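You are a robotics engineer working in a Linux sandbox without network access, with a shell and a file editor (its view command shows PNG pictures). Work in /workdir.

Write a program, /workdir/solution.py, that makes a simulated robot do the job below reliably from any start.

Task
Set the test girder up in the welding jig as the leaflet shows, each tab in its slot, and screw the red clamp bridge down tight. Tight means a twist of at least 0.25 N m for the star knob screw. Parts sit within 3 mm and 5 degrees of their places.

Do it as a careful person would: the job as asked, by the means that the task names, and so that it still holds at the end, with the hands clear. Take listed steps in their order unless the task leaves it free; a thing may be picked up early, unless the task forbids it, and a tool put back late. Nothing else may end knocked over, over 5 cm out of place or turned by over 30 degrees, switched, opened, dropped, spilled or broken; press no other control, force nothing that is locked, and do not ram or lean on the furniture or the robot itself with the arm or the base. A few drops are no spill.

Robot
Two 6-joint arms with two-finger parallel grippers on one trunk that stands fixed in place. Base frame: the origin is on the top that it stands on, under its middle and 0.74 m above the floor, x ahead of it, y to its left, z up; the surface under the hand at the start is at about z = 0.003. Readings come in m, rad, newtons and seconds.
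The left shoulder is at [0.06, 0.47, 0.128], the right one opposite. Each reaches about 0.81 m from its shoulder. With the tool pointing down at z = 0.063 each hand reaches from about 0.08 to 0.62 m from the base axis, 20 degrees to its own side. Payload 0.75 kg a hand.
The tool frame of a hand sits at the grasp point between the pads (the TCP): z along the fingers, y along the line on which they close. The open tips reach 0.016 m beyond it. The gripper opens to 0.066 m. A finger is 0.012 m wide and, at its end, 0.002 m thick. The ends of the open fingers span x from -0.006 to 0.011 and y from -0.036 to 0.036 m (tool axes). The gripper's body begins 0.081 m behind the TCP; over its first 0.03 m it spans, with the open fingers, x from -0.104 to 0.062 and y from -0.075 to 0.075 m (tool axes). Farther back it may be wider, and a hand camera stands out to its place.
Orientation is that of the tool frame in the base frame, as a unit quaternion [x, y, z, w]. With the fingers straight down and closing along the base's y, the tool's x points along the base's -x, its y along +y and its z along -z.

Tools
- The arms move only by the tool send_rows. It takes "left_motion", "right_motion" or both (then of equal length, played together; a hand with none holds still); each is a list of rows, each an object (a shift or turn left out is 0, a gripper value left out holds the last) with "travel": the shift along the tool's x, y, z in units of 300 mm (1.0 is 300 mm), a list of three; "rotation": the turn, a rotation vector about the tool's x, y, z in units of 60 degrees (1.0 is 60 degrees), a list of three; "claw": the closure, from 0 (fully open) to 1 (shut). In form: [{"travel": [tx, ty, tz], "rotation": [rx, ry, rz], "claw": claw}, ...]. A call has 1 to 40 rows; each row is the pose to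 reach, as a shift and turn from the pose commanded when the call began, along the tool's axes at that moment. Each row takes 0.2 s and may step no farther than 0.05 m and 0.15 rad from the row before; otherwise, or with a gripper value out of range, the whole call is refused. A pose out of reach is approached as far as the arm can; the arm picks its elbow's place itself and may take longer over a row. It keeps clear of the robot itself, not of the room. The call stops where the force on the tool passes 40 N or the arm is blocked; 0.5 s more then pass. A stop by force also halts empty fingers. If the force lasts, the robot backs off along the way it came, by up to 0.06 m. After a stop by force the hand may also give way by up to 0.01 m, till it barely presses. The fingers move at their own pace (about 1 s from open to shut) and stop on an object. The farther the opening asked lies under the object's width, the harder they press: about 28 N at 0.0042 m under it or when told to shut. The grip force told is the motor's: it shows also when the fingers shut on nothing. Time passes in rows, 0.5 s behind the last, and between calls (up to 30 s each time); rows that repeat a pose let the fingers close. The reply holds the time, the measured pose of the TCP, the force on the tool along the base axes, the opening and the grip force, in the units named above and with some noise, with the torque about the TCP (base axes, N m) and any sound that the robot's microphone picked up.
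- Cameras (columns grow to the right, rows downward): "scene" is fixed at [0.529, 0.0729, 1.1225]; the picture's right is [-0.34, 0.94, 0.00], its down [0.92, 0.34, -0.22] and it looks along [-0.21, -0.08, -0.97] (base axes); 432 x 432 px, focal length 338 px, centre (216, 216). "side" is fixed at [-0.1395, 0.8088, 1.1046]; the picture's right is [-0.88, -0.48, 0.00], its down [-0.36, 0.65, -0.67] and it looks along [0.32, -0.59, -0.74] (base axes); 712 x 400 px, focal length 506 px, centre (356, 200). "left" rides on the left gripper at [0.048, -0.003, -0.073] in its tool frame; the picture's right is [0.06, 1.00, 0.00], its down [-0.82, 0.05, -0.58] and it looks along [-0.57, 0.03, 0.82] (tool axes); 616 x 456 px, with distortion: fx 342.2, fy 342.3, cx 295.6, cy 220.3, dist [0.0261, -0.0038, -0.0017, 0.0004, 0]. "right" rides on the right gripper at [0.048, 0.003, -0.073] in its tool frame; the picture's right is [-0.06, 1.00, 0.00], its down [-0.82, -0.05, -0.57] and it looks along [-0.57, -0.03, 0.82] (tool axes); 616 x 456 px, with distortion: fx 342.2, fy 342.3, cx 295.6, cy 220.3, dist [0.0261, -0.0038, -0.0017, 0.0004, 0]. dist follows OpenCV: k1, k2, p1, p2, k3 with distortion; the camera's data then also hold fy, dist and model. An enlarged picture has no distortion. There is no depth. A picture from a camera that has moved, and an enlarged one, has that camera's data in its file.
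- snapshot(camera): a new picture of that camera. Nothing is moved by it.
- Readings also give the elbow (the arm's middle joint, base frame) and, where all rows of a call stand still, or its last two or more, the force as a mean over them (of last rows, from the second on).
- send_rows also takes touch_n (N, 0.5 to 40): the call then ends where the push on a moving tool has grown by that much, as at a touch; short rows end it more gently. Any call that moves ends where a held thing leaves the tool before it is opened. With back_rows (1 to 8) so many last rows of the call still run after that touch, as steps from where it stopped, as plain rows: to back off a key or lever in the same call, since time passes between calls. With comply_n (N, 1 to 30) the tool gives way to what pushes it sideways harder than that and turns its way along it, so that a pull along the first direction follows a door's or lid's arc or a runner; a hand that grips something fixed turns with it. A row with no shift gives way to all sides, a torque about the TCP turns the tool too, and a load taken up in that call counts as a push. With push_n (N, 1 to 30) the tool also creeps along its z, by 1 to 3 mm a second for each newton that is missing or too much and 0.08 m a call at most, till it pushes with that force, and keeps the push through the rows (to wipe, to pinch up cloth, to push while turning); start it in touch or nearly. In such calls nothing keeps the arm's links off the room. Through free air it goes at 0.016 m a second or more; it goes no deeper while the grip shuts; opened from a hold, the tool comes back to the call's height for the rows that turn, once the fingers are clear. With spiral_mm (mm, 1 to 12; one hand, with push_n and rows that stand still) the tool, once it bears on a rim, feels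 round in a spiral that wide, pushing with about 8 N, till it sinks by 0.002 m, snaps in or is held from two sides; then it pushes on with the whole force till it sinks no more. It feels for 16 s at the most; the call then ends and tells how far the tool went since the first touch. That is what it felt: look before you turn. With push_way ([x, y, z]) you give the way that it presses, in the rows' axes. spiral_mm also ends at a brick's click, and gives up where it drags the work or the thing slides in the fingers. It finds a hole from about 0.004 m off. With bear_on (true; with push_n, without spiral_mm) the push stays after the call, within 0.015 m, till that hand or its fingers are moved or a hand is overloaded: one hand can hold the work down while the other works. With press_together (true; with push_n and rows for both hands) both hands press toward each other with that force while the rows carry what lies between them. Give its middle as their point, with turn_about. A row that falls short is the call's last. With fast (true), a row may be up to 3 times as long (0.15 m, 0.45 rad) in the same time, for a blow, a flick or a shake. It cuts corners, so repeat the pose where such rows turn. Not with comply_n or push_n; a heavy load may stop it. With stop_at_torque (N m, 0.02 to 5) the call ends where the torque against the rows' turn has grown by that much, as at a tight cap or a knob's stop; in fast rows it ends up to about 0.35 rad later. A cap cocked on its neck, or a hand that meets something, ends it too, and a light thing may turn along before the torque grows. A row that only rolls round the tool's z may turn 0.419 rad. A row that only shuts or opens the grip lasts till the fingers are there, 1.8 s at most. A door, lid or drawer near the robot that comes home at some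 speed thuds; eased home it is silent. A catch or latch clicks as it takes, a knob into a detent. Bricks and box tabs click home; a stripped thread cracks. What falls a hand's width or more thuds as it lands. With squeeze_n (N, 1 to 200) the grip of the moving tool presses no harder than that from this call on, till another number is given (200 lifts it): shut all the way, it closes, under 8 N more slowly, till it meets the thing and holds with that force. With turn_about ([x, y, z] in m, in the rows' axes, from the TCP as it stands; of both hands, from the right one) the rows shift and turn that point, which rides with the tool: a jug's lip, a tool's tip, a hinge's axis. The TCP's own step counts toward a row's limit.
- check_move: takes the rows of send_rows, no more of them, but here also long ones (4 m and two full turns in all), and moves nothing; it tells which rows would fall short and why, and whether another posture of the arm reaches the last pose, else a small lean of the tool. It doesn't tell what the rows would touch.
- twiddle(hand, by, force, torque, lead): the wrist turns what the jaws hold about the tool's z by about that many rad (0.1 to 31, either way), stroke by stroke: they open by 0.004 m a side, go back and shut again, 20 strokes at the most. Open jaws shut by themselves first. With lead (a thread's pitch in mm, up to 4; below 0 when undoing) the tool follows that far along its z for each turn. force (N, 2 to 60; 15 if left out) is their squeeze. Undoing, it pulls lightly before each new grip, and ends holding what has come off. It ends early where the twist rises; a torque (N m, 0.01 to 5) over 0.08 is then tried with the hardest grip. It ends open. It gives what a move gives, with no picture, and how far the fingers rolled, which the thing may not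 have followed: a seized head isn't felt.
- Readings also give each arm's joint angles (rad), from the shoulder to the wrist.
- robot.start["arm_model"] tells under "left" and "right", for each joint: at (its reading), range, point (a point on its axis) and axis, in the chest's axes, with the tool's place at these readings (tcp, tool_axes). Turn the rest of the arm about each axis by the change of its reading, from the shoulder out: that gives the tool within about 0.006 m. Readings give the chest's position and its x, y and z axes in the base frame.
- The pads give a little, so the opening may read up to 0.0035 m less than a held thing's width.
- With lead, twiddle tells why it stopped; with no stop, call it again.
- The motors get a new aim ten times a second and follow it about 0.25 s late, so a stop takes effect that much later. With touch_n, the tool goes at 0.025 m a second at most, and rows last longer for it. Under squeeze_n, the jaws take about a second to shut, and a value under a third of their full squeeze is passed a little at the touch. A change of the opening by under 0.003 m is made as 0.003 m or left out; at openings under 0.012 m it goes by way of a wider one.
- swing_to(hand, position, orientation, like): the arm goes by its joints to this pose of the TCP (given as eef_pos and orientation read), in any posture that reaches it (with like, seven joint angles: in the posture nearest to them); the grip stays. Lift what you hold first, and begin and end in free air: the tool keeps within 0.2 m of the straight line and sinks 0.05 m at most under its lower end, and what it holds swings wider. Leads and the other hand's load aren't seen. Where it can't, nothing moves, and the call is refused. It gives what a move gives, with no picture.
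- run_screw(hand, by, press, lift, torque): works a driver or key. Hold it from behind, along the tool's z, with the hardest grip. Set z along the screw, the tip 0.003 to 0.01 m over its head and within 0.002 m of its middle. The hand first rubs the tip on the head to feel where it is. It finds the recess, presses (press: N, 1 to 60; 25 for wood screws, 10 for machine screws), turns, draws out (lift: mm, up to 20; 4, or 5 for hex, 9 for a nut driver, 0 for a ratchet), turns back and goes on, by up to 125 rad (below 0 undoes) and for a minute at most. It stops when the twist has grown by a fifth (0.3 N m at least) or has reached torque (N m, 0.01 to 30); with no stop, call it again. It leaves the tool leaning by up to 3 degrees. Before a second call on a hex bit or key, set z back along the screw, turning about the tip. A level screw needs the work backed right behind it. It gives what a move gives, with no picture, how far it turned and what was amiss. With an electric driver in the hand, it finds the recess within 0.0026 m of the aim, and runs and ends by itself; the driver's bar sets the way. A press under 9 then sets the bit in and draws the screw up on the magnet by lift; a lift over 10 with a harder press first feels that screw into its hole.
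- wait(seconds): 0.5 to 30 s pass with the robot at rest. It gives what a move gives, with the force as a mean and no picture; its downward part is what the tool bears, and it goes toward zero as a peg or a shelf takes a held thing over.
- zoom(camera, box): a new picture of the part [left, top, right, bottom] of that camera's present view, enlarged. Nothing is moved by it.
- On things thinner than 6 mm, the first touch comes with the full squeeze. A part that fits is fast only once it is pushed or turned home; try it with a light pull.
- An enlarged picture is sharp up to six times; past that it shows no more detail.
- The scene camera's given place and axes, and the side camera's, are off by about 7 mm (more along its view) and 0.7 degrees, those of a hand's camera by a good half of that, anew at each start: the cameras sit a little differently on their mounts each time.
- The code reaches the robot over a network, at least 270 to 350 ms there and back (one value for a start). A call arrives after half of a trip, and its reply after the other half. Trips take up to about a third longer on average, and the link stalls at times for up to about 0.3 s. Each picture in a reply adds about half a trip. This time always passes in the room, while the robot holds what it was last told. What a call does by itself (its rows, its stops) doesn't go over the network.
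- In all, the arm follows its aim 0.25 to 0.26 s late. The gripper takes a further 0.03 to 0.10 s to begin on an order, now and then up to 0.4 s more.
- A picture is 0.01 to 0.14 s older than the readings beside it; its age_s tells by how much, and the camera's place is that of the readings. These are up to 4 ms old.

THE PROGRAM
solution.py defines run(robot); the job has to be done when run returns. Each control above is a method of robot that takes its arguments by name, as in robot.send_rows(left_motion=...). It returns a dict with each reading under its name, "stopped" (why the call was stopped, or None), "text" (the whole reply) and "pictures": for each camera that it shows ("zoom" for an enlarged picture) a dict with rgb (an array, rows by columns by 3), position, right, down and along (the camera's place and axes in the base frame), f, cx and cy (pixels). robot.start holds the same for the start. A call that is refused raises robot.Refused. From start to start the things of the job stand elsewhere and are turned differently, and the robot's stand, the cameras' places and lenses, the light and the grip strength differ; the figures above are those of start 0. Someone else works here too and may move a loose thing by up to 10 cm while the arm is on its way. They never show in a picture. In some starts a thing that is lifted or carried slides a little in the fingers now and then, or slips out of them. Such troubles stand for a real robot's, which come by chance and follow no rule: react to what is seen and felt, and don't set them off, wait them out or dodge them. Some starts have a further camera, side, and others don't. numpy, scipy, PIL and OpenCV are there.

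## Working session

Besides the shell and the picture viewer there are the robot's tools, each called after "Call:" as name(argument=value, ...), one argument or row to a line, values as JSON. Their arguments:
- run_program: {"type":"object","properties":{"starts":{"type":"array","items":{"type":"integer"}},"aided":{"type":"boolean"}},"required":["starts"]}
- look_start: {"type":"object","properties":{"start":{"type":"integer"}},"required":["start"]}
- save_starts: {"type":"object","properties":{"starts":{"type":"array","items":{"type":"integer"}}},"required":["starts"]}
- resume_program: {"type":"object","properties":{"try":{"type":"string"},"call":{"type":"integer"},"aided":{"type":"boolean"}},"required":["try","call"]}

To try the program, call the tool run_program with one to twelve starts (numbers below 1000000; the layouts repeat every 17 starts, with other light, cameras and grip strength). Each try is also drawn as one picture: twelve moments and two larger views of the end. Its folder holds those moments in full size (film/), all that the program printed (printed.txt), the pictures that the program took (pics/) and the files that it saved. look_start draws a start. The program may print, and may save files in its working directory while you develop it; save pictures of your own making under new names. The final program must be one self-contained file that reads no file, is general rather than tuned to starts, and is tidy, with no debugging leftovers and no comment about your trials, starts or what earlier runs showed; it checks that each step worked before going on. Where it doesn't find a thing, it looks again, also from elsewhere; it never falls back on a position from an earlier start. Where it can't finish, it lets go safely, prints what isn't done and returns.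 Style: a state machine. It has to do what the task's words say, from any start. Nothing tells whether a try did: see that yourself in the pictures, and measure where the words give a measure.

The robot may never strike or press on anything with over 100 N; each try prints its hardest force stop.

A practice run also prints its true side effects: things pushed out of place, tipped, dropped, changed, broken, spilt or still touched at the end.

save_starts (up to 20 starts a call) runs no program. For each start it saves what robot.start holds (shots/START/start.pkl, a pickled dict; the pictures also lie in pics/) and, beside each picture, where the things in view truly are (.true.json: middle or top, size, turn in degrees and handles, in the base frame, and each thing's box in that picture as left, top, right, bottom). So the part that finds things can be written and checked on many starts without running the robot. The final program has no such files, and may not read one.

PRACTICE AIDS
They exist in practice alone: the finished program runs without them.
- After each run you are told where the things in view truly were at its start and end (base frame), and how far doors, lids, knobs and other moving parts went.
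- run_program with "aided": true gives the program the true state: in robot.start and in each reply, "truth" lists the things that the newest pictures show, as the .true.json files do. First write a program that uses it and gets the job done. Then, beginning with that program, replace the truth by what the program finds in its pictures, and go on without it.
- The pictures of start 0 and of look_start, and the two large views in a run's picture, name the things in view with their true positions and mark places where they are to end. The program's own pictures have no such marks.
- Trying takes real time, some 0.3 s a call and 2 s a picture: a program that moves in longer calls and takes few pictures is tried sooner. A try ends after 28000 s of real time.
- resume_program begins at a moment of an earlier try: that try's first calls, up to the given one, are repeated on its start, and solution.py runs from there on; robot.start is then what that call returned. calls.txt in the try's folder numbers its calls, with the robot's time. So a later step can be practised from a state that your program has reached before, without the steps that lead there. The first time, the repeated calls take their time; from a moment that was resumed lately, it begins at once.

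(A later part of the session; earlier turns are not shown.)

View /workdir/dev/a.png

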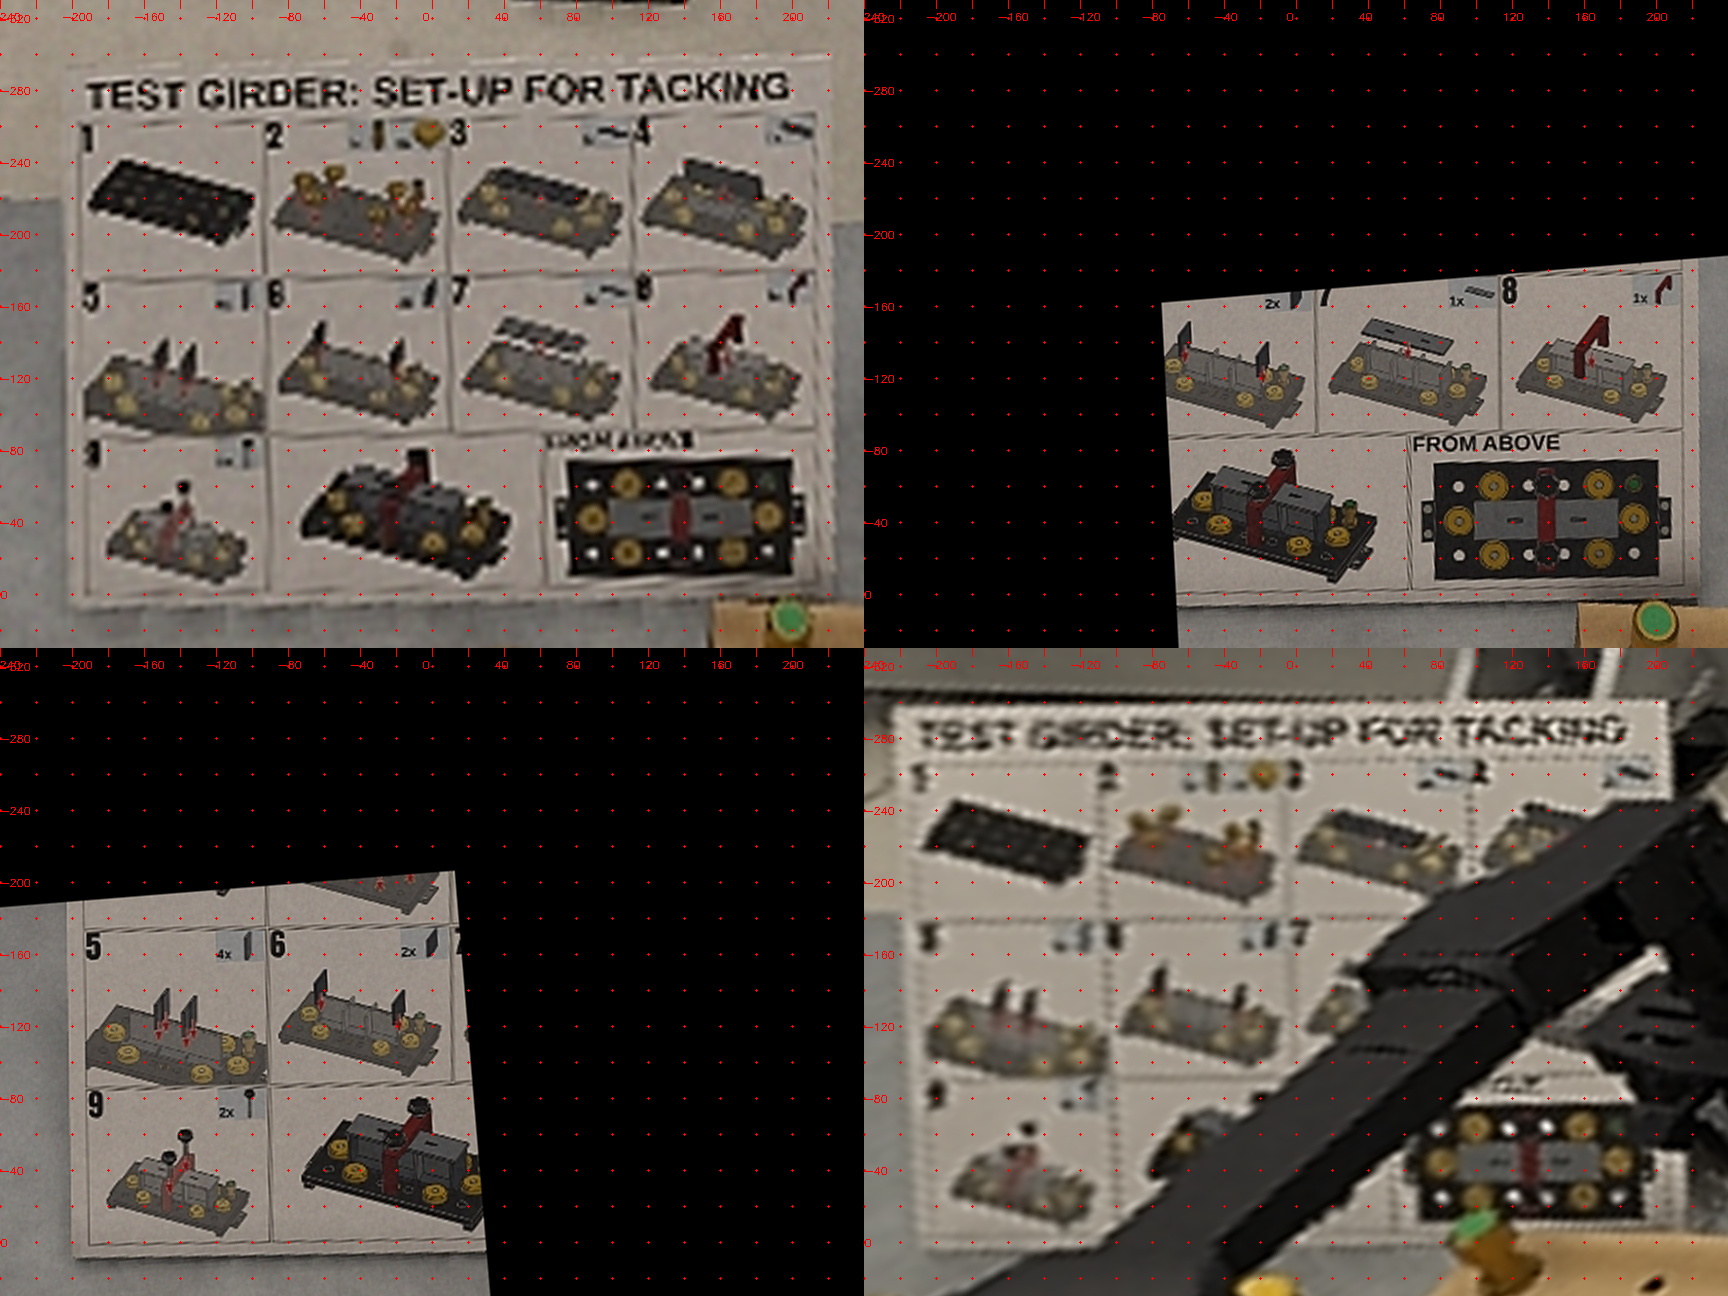

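```bash
cd /workdir; ls; ls src dev runs; wc -l src/*; cat src/a_geom.py
```

```text
dev
pics
runs
shots
solution.py
src
start0
dev:
D16.pkl
P1.pkl
P2.pkl
V2.pkl
V3.pkl
__pycache__
a.png
b.png
c.png
cal6.pkl
cal6b.pkl
kin3.pkl
m1.png
m2.png
mini.py
mont.py
pm.py
t1.py
t10.py
t11.py
t12.py
t13.py
t14.py
t15.py
t16.py
t17.py
t18.py
t19.py
t2.py
t20.py
t21.py
t3.py
t4.py
t5.py
t6.py
t7.py
t8.py
t9.py
util.py

runs:
002_start3
003_start3
004_start3
005_start3
006_start3
007_start3
008_start17
008_start18
008_start19
008_start20
009_start20
010_start21
010_start22
010_start23
010_start24
010_start25
010_start26
010_start27
010_start28
010_start29
010_start30
010_start31
010_start32

src:
__pycache__
a_geom.py
b_shape.py
d_vision.py
      0 src/__pycache__
    162 src/a_geom.py
    153 src/b_shape.py
    237 src/d_vision.py
    552 total
import math

import cv2
import numpy as np
from scipy.spatial import ConvexHull
from scipy.spatial.transform import Rotation

MM = 1e-3
DEG = math.pi / 180
X, Y, Z = np.eye(3)
HANDS = ("left", "right")


# ---------------------------------------------------------------- poses

def rot(vector):
    return cv2.Rodrigues(np.asarray(vector, float))[0]


def rotvec(matrix):
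    return Rotation.from_matrix(matrix).as_rotvec()


def pose(place=(0, 0, 0), turn=None):
    out = np.eye(4)
    out[:3, 3] = place
    if turn is not None:
        out[:3, :3] = turn
    return out


def yawed(place, yaw):
    return pose(place, rot(Z * yaw))


def inv(t):
    return pose(-t[:3, :3].T @ t[:3, 3], t[:3, :3].T)


def apply(t, points):
    return np.asarray(points) @ t[:3, :3].T + t[:3, 3]


def shifted(t, shift):
    return pose(t[:3, 3] + shift, t[:3, :3])


def nudged(t, step, pivot=None):
    """The pose turned by step[3:] about the pivot (its origin by default) and shifted by step[:3]."""
    pivot = t[:3, 3] if pivot is None else pivot
    turn = rot(step[3:])
    return pose(pivot + step[:3] + turn @ (t[:3, 3] - pivot), turn @ t[:3, :3])


def gap(a, b):
    """The step that nudges pose a to pose b."""
    return np.r_[b[:3, 3] - a[:3, 3], rotvec(b[:3, :3] @ a[:3, :3].T)]


def blend(a, b, share):
    return nudged(a, gap(a, b) * share)


def norm(v):
    return float(np.linalg.norm(v))


def unit(v):
    return np.asarray(v, float) / max(norm(v), 1e-12)


def units(v):
    return v / np.maximum(np.linalg.norm(v, axis=-1, keepdims=True), 1e-12)


def angle(a, b):
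    return math.atan2(norm(np.cross(a, b)), float(np.dot(a, b)))


def turn_between(a, b):
    axis = np.cross(a, b)
    if norm(axis) < 1e-9 and np.dot(a, b) < 0:
        axis = np.cross(a, X if abs(unit(a)[0]) < 0.9 else Y)
    return rot(unit(axis) * angle(a, b))


def axes_from(y, z):
    z = unit(z)
    x = unit(np.cross(y, z))
    return np.column_stack([x, np.cross(z, x), z])


def wrap(a):
    return (a + math.pi) % (2 * math.pi) - math.pi


# ---------------------------------------------------------------- arm kinematics

class Chain:
    """The six joints of one arm: waist, shoulder, elbow, forearm roll, wrist pitch, wrist roll."""

    def __init__(self, model, chest):
        live = [i for i, axis in enumerate(model["axis"]) if any(axis)]
        points = np.array(model["point"])[live] + chest
        self.live = live
        self.range = np.array(model["range"])[live]
        self.mirror = np.where([1, 0, 0, 1, 0, 1], np.sign(model["axis"][0][2]), 1.0)
        self.shoulder = points[1]
        upper = points[2] - points[1]
        self.upper = norm(upper)
        self.crook = angle(upper, Z) * np.sign(upper @ np.cross(model["axis"][1], Z)) - model["at"][1]
        self.fore = norm(points[4] - points[2])
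        self.hand = norm(np.array(model["tcp"]) + chest - points[4])

    def joints(self, reading):
        return np.array(reading)[self.live] * self.mirror

    def frames(self, q):
        """The tool's pose, and a point and the axis of each joint."""
        waist = rot(Z * q[0])
        elbow = self.shoulder + waist @ rot(Y * (q[1] + self.crook)) @ Z * self.upper
        fore = waist @ rot(Y * (q[1] + q[2]))
        wrist = elbow + fore[:, 2] * self.fore
        rolled = fore @ rot(Z * q[3])
        tool = rolled @ rot(Y * q[4]) @ rot(Z * q[5])
        points = np.array([self.shoulder, self.shoulder, elbow, wrist, wrist, wrist])
        axes = np.array([Z, waist[:, 1], waist[:, 1], fore[:, 2], rolled[:, 1], tool[:, 2]])
        return pose(wrist + tool[:, 2] * self.hand, tool), points, axes

    def forward(self, q):
        return self.frames(q)[0]

    def jacobian(self, q):
        tool, points, axes = self.frames(q)
        return np.vstack([np.cross(axes, tool[:3, 3] - points).T, axes.T])

    def inverse(self, tool, near=None):
        """The joints for a tool pose, elbow up and wrist as in `near`; None where it is out of reach."""
        arm = tool[:3, 3] - tool[:3, 2] * self.hand - self.shoulder
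        out, reach = math.hypot(arm[0], arm[1]), norm(arm)
        bend = (reach ** 2 - self.upper ** 2 - self.fore ** 2) / (2 * self.upper * self.fore)
        if abs(bend) >= 1:
            return None
        bend = math.acos(bend)
        lean = math.atan2(out, arm[2]) - math.atan2(self.fore * math.sin(bend), self.upper + self.fore * math.cos(bend))
        waist = math.atan2(arm[1], arm[0])
        w = (rot(Z * waist) @ rot(Y * (lean + bend))).T @ tool[:3, :3]
        pitch = math.atan2(math.hypot(w[0, 2], w[1, 2]), w[2, 2])
        roll, spin = math.atan2(w[1, 2], w[0, 2]), math.atan2(w[2, 1], -w[2, 0])
        arm_joints = [waist, lean - self.crook, bend + self.crook]
        plain = np.array(arm_joints + [roll, pitch, spin])
        flipped = np.array(arm_joints + [wrap(roll + math.pi), -pitch, wrap(spin + math.pi)])
        if near is None or norm(plain - near) <= norm(flipped - near):
            return plain
        return flipped

    def margin(self, q):
        return float(min((q - self.range[:, 0]).min(), (self.range[:, 1] - q).min()))


def read_pose(reply, hand):
    return pose(reply[hand + "_eef_pos"], Rotation.from_quat(reply[hand + "_orientation"]).as_matrix())wc: src/__pycache__: Is a directory
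```

```bash
cd /workdir; cat src/b_shape.py; cat src/d_vision.py
```

```text
from a_geom import *  # dev

# ---------------------------------------------------------------- shapes

PLAIN, YELLOW, GREEN, RED, BLACK = range(5)


class Shape:
    """Convex solids, which hide and collide, and sampled edges, which are matched to pictures.

    Sizes are given in millimetres and kept in metres.
    """

    def __init__(self, paint=PLAIN, pitch=2.5):
        self.paint, self.pitch = paint, pitch
        self.solids, self.corners, self.samples, self.flanks = [], [], [], []

    def solid(self, corners):
        corners = np.array(corners, float) * MM
        planes = np.unique(ConvexHull(corners).equations.round(7), axis=0)
        self.solids.append(planes)
        self.corners.append(corners)

    def add(self, points, tangent, face_a, face_b, inward, paint, weight):
        paint = self.paint if paint is None else paint
        parts = np.broadcast_arrays(np.array(points) * MM, tangent, face_a, face_b, inward)
        self.samples.append(np.hstack([*parts, np.tile([paint, weight], (len(points), 1))]))

    def edge(self, a, b, face_a, face_b, inward=None, paint=None, weight=1.0):
        a, b = np.array(a, float), np.array(b, float)
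        count = max(2, round(norm(b - a) / self.pitch))
        share = (np.arange(count) + 0.5) / count
        inward = -unit(np.add(face_a, face_b)) if inward is None else inward
        self.add(a + share[:, None] * (b - a), unit(b - a), face_a, face_b, inward, paint, weight)

    def prism(self, outline, axis, low, high, paint=None, weight=1.0):
        """The edges of an anticlockwise outline drawn out along an axis."""
        u, v, w = np.roll(np.eye(3), -axis - 1, axis=0)
        ring = [p[0] * u + p[1] * v for p in outline]
        faces = [unit(np.cross(b - a, w)) for a, b in zip(ring, ring[1:] + ring[:1])]
        for i, a in enumerate(ring):
            b = ring[(i + 1) % len(ring)]
            for level, cap in ((low, -w), (high, w)):
                self.edge(a + level * w, b + level * w, faces[i], cap, None, paint, weight)
            self.edge(a + low * w, a + high * w, faces[i], faces[i - 1], None, paint, weight)

    def box(self, xs, ys, zs, paint=None, weight=1.0):
        self.solid([(x, y, z) for x in xs for y in ys for z in zs])
        if weight:
            self.prism([(xs[0], ys[0]), (xs[1], ys[0]), (xs[1], ys[1]), (xs[0], ys[1])], 2, *zs, paint, weight)

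    def slot(self, x, y, z, width, length, face=Z):
        ring = np.array([(x + i * width / 2, y + j * length / 2, z) for i, j in ((-1, -1), (1, -1), (1, 1), (-1, 1))])
        for a, b in zip(ring, np.roll(ring, -1, axis=0)):
            self.edge(a, b, face, face, unit(np.cross(Z, b - a)), PLAIN)

    def round(self, radius):
        count = max(12, round(2 * math.pi * radius / self.pitch))
        t = np.arange(count) * 2 * math.pi / count
        return np.column_stack([np.cos(t), np.sin(t), 0 * t])

    def mark(self, centre, radius, paint=PLAIN, inside=True, face=Z, weight=1.0):
        """A circle on a flat face, with the paint inside or outside it."""
        out = self.round(radius)
        self.add(centre + out * radius, np.cross(Z, out), face, face, -out if inside else out, paint, weight)

    def lathe(self, profile, at=(0, 0), paint=None, weight=1.0):
        """A convex turned piece from (radius, z) pairs that run upward."""
        base = np.array([at[0], at[1], 0.0])
        t = np.arange(12) * math.pi / 6
        self.solid([base + (r * math.cos(a), r * math.sin(a), z) for r, z in profile for a in t])
        if not weight:
            return
        slopes = [(0, -1)] + [unit((b[1] - a[1], a[0] - b[0])) for a, b in zip(profile, profile[1:])] + [(0, 1)]
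        for (radius, z), below, above in zip(profile, slopes, slopes[1:]):
            out = self.round(radius)
            a, b = out * below[0] + Z * below[1], out * above[0] + Z * above[1]
            self.add(base + out * radius + Z * z, np.cross(Z, out), a, b, -units(a + b), paint, weight)
        for (r0, z0), (r1, z1) in zip(profile, profile[1:]):
            if r0 == r1:
                self.flanks.append((base * MM, r0 * MM, z0 * MM, z1 * MM, self.paint if paint is None else paint, weight))

    def done(self):
        self.samples = np.vstack(self.samples) if self.samples else np.zeros((0, 17))
        self.planes = np.vstack(self.solids)
        self.starts = np.cumsum([0] + [len(s) for s in self.solids[:-1]])
        self.hull = np.vstack(self.corners)
        self.middle = (self.hull.min(0) + self.hull.max(0)) / 2
        self.radius = np.linalg.norm(self.hull - self.middle, axis=1).max()
        return self

    def outline(self, eye):
        """Edge samples facing an eye given in the shape's frame: point, tangent, inward, paint, weight."""
        s = self.samples
        ray = units(eye - s[:, :3])
        a, b = (ray * s[:, 6:9]).sum(1), (ray * s[:, 9:12]).sum(1)
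        marking = (s[:, 6:9] * s[:, 9:12]).sum(1) > 0.999
        crease = (a > 0) & (b > 0) & ~marking
        keep = np.where(marking, a > 0.2, np.where(crease, np.minimum(a, b) > 0.15, np.maximum(a, b) > 0))
        rows = [np.column_stack([s[:, :6], s[:, 12:15], np.where(crease, PLAIN, s[:, 15]),
                                 s[:, 16] * np.where(crease, 0.6, 1.0)])[keep]]
        for base, radius, low, high, paint, weight in self.flanks:
            toward = (eye - base) * (1, 1, 0)
            if norm(toward) < radius * 1.2:
                continue
            count = max(2, round((high - low) / MM / self.pitch))
            levels = low + (np.arange(count) + 0.5) / count * (high - low)
            for side in (-1, 1):
                out = rot(Z * side * math.acos(radius / norm(toward))) @ unit(toward)
                rows.append(np.column_stack([base + out * radius + levels[:, None] * Z,
                                             np.tile(np.r_[Z, -out, paint, weight], (count, 1))]))
        return np.vstack(rows)

    def hides(self, eye, points, grown=-0.25 * MM):
        """Which of the points lie behind a solid, seen from the eye (both in the shape's frame)."""
        start = self.planes[:, :3] @ eye + self.planes[:, 3] - grown
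        slope = (points - eye) @ self.planes[:, :3].T
        t = -start / np.where(np.abs(slope) < 1e-12, 1e-12, slope)
        enter = np.maximum.reduceat(np.where(slope < 0, t, -np.inf), self.starts, axis=1)
        leave = np.minimum.reduceat(np.where(slope >= 0, t, np.inf), self.starts, axis=1)
        return (np.maximum(enter, 0) < np.minimum(leave, 1)).any(1)

    def distance(self, points):
        """About how far each point is from the nearest solid; below zero inside."""
        return np.maximum.reduceat(points @ self.planes[:, :3].T + self.planes[:, 3], self.starts, axis=1).min(1)


class Body:
    """A shape at a pose in the base frame."""

    def __init__(self, shape, at, name=""):
        self.shape, self.pose, self.name = shape, at, name

    @property
    def place(self):
        return self.pose[:3, 3]

    @property
    def middle(self):
        return apply(self.pose, self.shape.middle)

    def hides(self, eye, points, grown=-0.25 * MM):
        rays = units(points - eye)
        away = self.middle - eye
        near = np.linalg.norm(np.cross(rays, away), axis=1) < self.shape.radius + abs(grown)
        out = np.zeros(len(points), bool)
        if near.any():
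            back = inv(self.pose)
            out[near] = self.shape.hides(apply(back, eye), apply(back, points[near]), grown)
        return out

    def distance(self, points):
        return self.shape.distance(apply(inv(self.pose), points))
from b_shape import *  # dev

# ---------------------------------------------------------------- pictures


def tint(paint, rgb):
    """How strongly colours show a paint; only differences and thresholds have a meaning."""
    r, g, b = np.moveaxis(np.asarray(rgb, np.float32), -1, 0)
    top = np.maximum(np.maximum(r, g), b) + 20
    if paint == YELLOW:
        return (np.minimum(r, g) - b) / top
    if paint == GREEN:
        return (g - np.maximum(r, b)) / top * 1.5
    if paint == RED:
        return (r - np.maximum(g, b)) / top
    return -0.4 * np.log(top)


class View:
    """One picture with its camera; `pose` is the best guess of where that camera was."""

    def __init__(self, picture):
        self.rgb = picture["rgb"].astype(np.float32)
        self.height, self.width = self.rgb.shape[:2]
        self.focal = np.array([picture["f"], picture.get("fy", picture["f"])])
        self.centre = np.array([picture["cx"], picture["cy"]])
        self.dist = np.array(picture.get("dist", np.zeros(5)), float)
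        self.given = pose(picture["position"], axes_from(picture["down"], picture["along"]))
        self.pose = self.given
        self.smooth = cv2.GaussianBlur(self.rgb, (0, 0), 0.6)
        self.blind = []

    @property
    def eye(self):
        return self.pose[:3, 3]

    def project(self, points):
        p = apply(inv(self.pose), points)
        depth = p[..., 2]
        x, y = np.moveaxis(np.clip(p[..., :2] / np.maximum(depth, 1e-4)[..., None], -2, 2), -1, 0)
        k1, k2, p1, p2, k3 = self.dist
        r2 = x * x + y * y
        gain = 1 + r2 * (k1 + r2 * (k2 + r2 * k3))
        bent = np.stack([x * gain + 2 * p1 * x * y + p2 * (r2 + 2 * x * x),
                         y * gain + p1 * (r2 + 2 * y * y) + 2 * p2 * x * y], -1)
        return np.where(depth[..., None] > 0.01, bent * self.focal + self.centre, -1e4)

    def rays(self, pixels):
        flat = (np.reshape(pixels, (-1, 1, 2)) - self.centre) / self.focal
        flat = cv2.undistortPoints(flat.astype(float), np.eye(3), self.dist)[:, 0]
        return units(np.column_stack([flat, np.ones(len(flat))])) @ self.pose[:3, :3].T

    def on_level(self, pixels, z):
        rays = self.rays(pixels)
        return self.eye + rays * ((z - self.eye[2]) / np.minimum(rays[:, 2], -1e-3))[:, None]

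    def inside(self, pixels, border=3):
        return ((pixels > border) & (pixels < (self.width - 1 - border, self.height - 1 - border))).all(-1)

    def colours(self, pixels):
        grid = np.atleast_2d(pixels[..., 0]).astype(np.float32), np.atleast_2d(pixels[..., 1]).astype(np.float32)
        out = cv2.remap(self.smooth, *grid, cv2.INTER_LINEAR, borderMode=cv2.BORDER_REPLICATE)
        return out.reshape(pixels.shape[:-1] + (3,))

    def sees(self, points, others=()):
        """Which points are in the picture and not hidden."""
        seen = self.inside(self.project(points))
        for bodies, grown in ((self.blind, 2 * MM), (others, -0.25 * MM)):
            for body in bodies:
                seen[seen] = ~body.hides(self.eye, points[seen], grown)
        return seen


class Edges:
    """The visible edge samples of some bodies, and the picture's steps of colour near each of them."""

    PEAKS = 4

    def __init__(self, view, bodies, others):
        rows = []
        for index, body in enumerate(bodies):
            s = body.shape.outline(apply(inv(body.pose), view.eye))
            turn = body.pose[:3, :3].T
            rows.append(np.column_stack([apply(body.pose, s[:, :3]), s[:, 3:6] @ turn, s[:, 6:9] @ turn, s[:, 9:],
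                                         np.full(len(s), index), np.full(len(s), body.shape.pitch * MM)]))
        rows = np.vstack(rows)
        rows = rows[view.sees(rows[:, :3], list(bodies) + list(others))]
        self.view, self.points, self.paint, self.owner = view, rows[:, :3], rows[:, 9], rows[:, 11]
        self.pixels = view.project(self.points)
        along = (view.project(self.points + rows[:, 3:6] * 1e-5) - self.pixels) / 1e-5
        self.along = units(along)
        normal = self.along[:, ::-1] * (1, -1)
        inward = ((view.project(self.points + rows[:, 6:9] * 1e-5) - self.pixels) * normal).sum(1)
        self.normal = normal * np.where(inward < 0, -1, 1)[:, None]
        self.weight = rows[:, 10] * np.clip(np.linalg.norm(along, axis=1) * rows[:, 12], 0.3, 6) / 6
        self.pull = np.column_stack([((view.project(self.points + axis * 1e-5) - self.pixels) * self.normal).sum(1)
                                     for axis in np.eye(3)]) / 1e-5

    def slopes(self, pivot):
        """How far each sample moves across its edge, in pixels, for a nudge about the pivot."""
        return np.hstack([self.pull, np.cross(self.points - pivot, self.pull)])

    def search(self, reach):
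        """Find the strongest steps within `reach` pixels: their offsets and how well each suits its edge."""
        steps = np.arange(-reach - 3, reach + 3.01, 0.5 if reach < 8 else 1.0)
        stride = steps[1] - steps[0]
        line = self.pixels[:, None] + steps[:, None] * self.normal[:, None]
        a, b, c = (self.view.colours(line + k * self.along[:, None]) for k in (-1.5, 0, 1.5))
        profile = (a + b + c) / 3
        k = round(1 / stride)
        across = self.size(np.roll(profile, -k, 1) - np.roll(profile, k, 1)) / 2
        lengthwise = self.size(c - a) / 3
        before, after = np.roll(across, 1, 1), np.roll(across, -1, 1)
        level = 1.5 + 0.03 * profile.mean(2)
        clean = np.maximum(across - 1.5 * lengthwise, 0) ** 2
        quality = clean / (clean + level ** 2) * (0.7 + 0.3 * clean / (clean + 16 * level ** 2))
        quality *= (across >= before) & (across > after) & (np.abs(steps) <= reach) & self.view.inside(line, 1)
        for paint in set(self.paint) - {PLAIN}:
            rows = self.paint == paint
            shade = tint(paint, profile[rows])
            rise = np.roll(shade, -2 * k, 1) - np.roll(shade, 2 * k, 1)
            quality[rows] *= np.clip(0.1 + rise / 0.15, 0.1, 1)
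        best = np.argsort(-quality, axis=1)[:, :self.PEAKS + reach // 5]
        fine = 0.5 * (before - after) / np.minimum(before - 2 * across + after, -1e-6)
        self.offset = np.take_along_axis(steps + np.clip(fine, -0.5, 0.5) * stride, best, 1)
        self.quality = np.take_along_axis(quality, best, 1)

    @staticmethod
    def size(change):
        grey = change.mean(-1, keepdims=True)
        return np.sqrt(grey[..., 0] ** 2 + 3 * ((change - grey) ** 2).mean(-1))

    def match(self, moved, blur):
        """For samples moved across their edges: how well each is borne out, and the offset it is drawn to."""
        fit = self.quality * np.exp(-0.5 * ((self.offset - moved[:, None]) / blur) ** 2)
        best = fit.argmax(1)[:, None]
        return np.take_along_axis(fit, best, 1)[:, 0], np.take_along_axis(self.offset, best, 1)[:, 0]

    def table(self, reach, blur):
        grid = np.arange(-reach, reach + 1)
        fit = self.quality[:, :, None] * np.exp(-0.5 * ((self.offset[:, :, None] - grid) / blur) ** 2)
        return np.pad(fit.max(1) * self.weight[:, None], ((0, 0), (1, 1))).astype(np.float32)


class Fit:
    """The nudge about `pivot` that lays some bodies on a picture, its covariance and its support (0 to 1)."""

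    def __init__(self, pivot, cov):
        self.pivot, self.cov, self.step = pivot, cov, np.zeros(6)
        self.support = self.amount = 0.0
        self.shares = []

    def moved(self, at):
        return nudged(at, self.step, self.pivot)

    def unmoved(self, at):
        return inv(self.moved(np.eye(4))) @ at


def spread(shift, turn, axes=np.eye(3)):
    """A covariance of nudges from standard deviations in mm and degrees along the given axes."""
    both = np.kron(np.eye(2), axes)
    return both @ np.diag(np.r_[np.ones(3) * shift * MM, np.ones(3) * turn * DEG] ** 2) @ both.T


def repivot(cov, old, new):
    carry = np.eye(6)
    carry[:3, 3:] = np.cross(np.eye(3), new - old).T
    return carry @ cov @ carry.T


def align(view, bodies, others, pivot, cov):
    """Nudge the bodies, as one and within the covariance, until their edges lie on those of the view."""
    fit = Fit(pivot, cov)
    root = np.linalg.cholesky(cov + np.eye(6) * 1e-14)
    guess = np.zeros(6)
    for stage in range(3):
        moved = [Body(b.shape, fit.moved(b.pose)) for b in bodies]
        edges = Edges(view, moved, others)
        if len(edges.points) < 8:
            return Fit(pivot, cov)
        slopes = edges.slopes(pivot + fit.step[:3]) @ root
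        if stage == 0:
            reach = int(np.clip(2.7 * np.percentile(np.linalg.norm(slopes, axis=1), 80), 4, 40))
            edges.search(reach)
            starts = coarse_starts(edges, slopes, reach)
        else:
            edges.search(6 - 2 * stage + 1)
            starts = [guess]
        blurs = [(2.5, 2, 1.5, 1.2, 1), (1.5, 1.2, 1, 1), (1, 0.8, 0.8, 0.8)][stage]
        tries = [refine(edges, slopes, guess, start, blurs) for start in starts]
        _, guess, grip, borne = max(tries, key=lambda t: t[0])
        fit.step = root @ guess
    fit.cov = root @ np.linalg.inv(grip) @ root.T
    fit.amount = float(edges.weight @ borne)
    fit.support = fit.amount / edges.weight.sum()
    for index in range(len(bodies)):
        weight = edges.weight * (edges.owner == index)
        fit.shares.append((weight @ borne / max(weight.sum(), 1e-6), weight.sum()))
    return fit


def coarse_starts(edges, slopes, reach):
    """The most promising nudges, in units of their standard deviations, out of many random ones."""
    rng = np.random.default_rng(0)
    rows = rng.permutation(len(slopes))[:350]
    slopes = slopes[rows].astype(np.float32)
    pool = np.vstack([np.zeros(6), rng.normal(size=(300 if reach < 7 else 2500, 6))])
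    scale = len(edges.weight) / len(rows)
    for blur, width, keep in ((max(1.5, reach / 7), 0.3, 25), (max(1.3, reach / 14), 0.12, 12), (1.3, 0, 6)):
        table = edges.table(reach, blur)[rows]
        cells = np.clip(np.rint(pool.astype(np.float32) @ slopes.T).astype(int) + reach + 1, 0, 2 * reach + 2)
        score = scale * table[np.arange(len(rows)), cells].sum(1) - 0.5 * (pool ** 2).sum(1)
        kept = []
        for i in np.argsort(-score)[:200]:
            if len(kept) < keep and all(np.abs(cells[i] - cells[j]).mean() > 0.7 * blur for j in kept):
                kept.append(i)
        pool = pool[kept]
        if width:
            pool = np.vstack([pool, np.repeat(pool, 40, 0) + rng.normal(size=(40 * len(pool), 6)) * width])
    return list(pool)


def refine(edges, slopes, base, guess, blurs):
    for blur in blurs:
        borne, target = edges.match(slopes @ (guess - base), blur)
        weight = edges.weight * borne / 0.7 ** 2
        grip = np.eye(6) + slopes.T @ (slopes * weight[:, None])
        guess = np.linalg.solve(grip, slopes.T @ (weight * (target + slopes @ base)))
    borne, _ = edges.match(slopes @ (guess - base), 1.2)
    return edges.weight @ borne - 0.5 * guess @ guess, guess, grip, borne


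def blobs(mask, least):
    """The outer contours of a mask's patches that cover at least so many pixels."""
    found, _ = cv2.findContours(mask.astype(np.uint8), cv2.RETR_EXTERNAL, cv2.CHAIN_APPROX_NONE)
    return [c[:, 0].astype(float) for c in found if cv2.contourArea(c) >= least]
```

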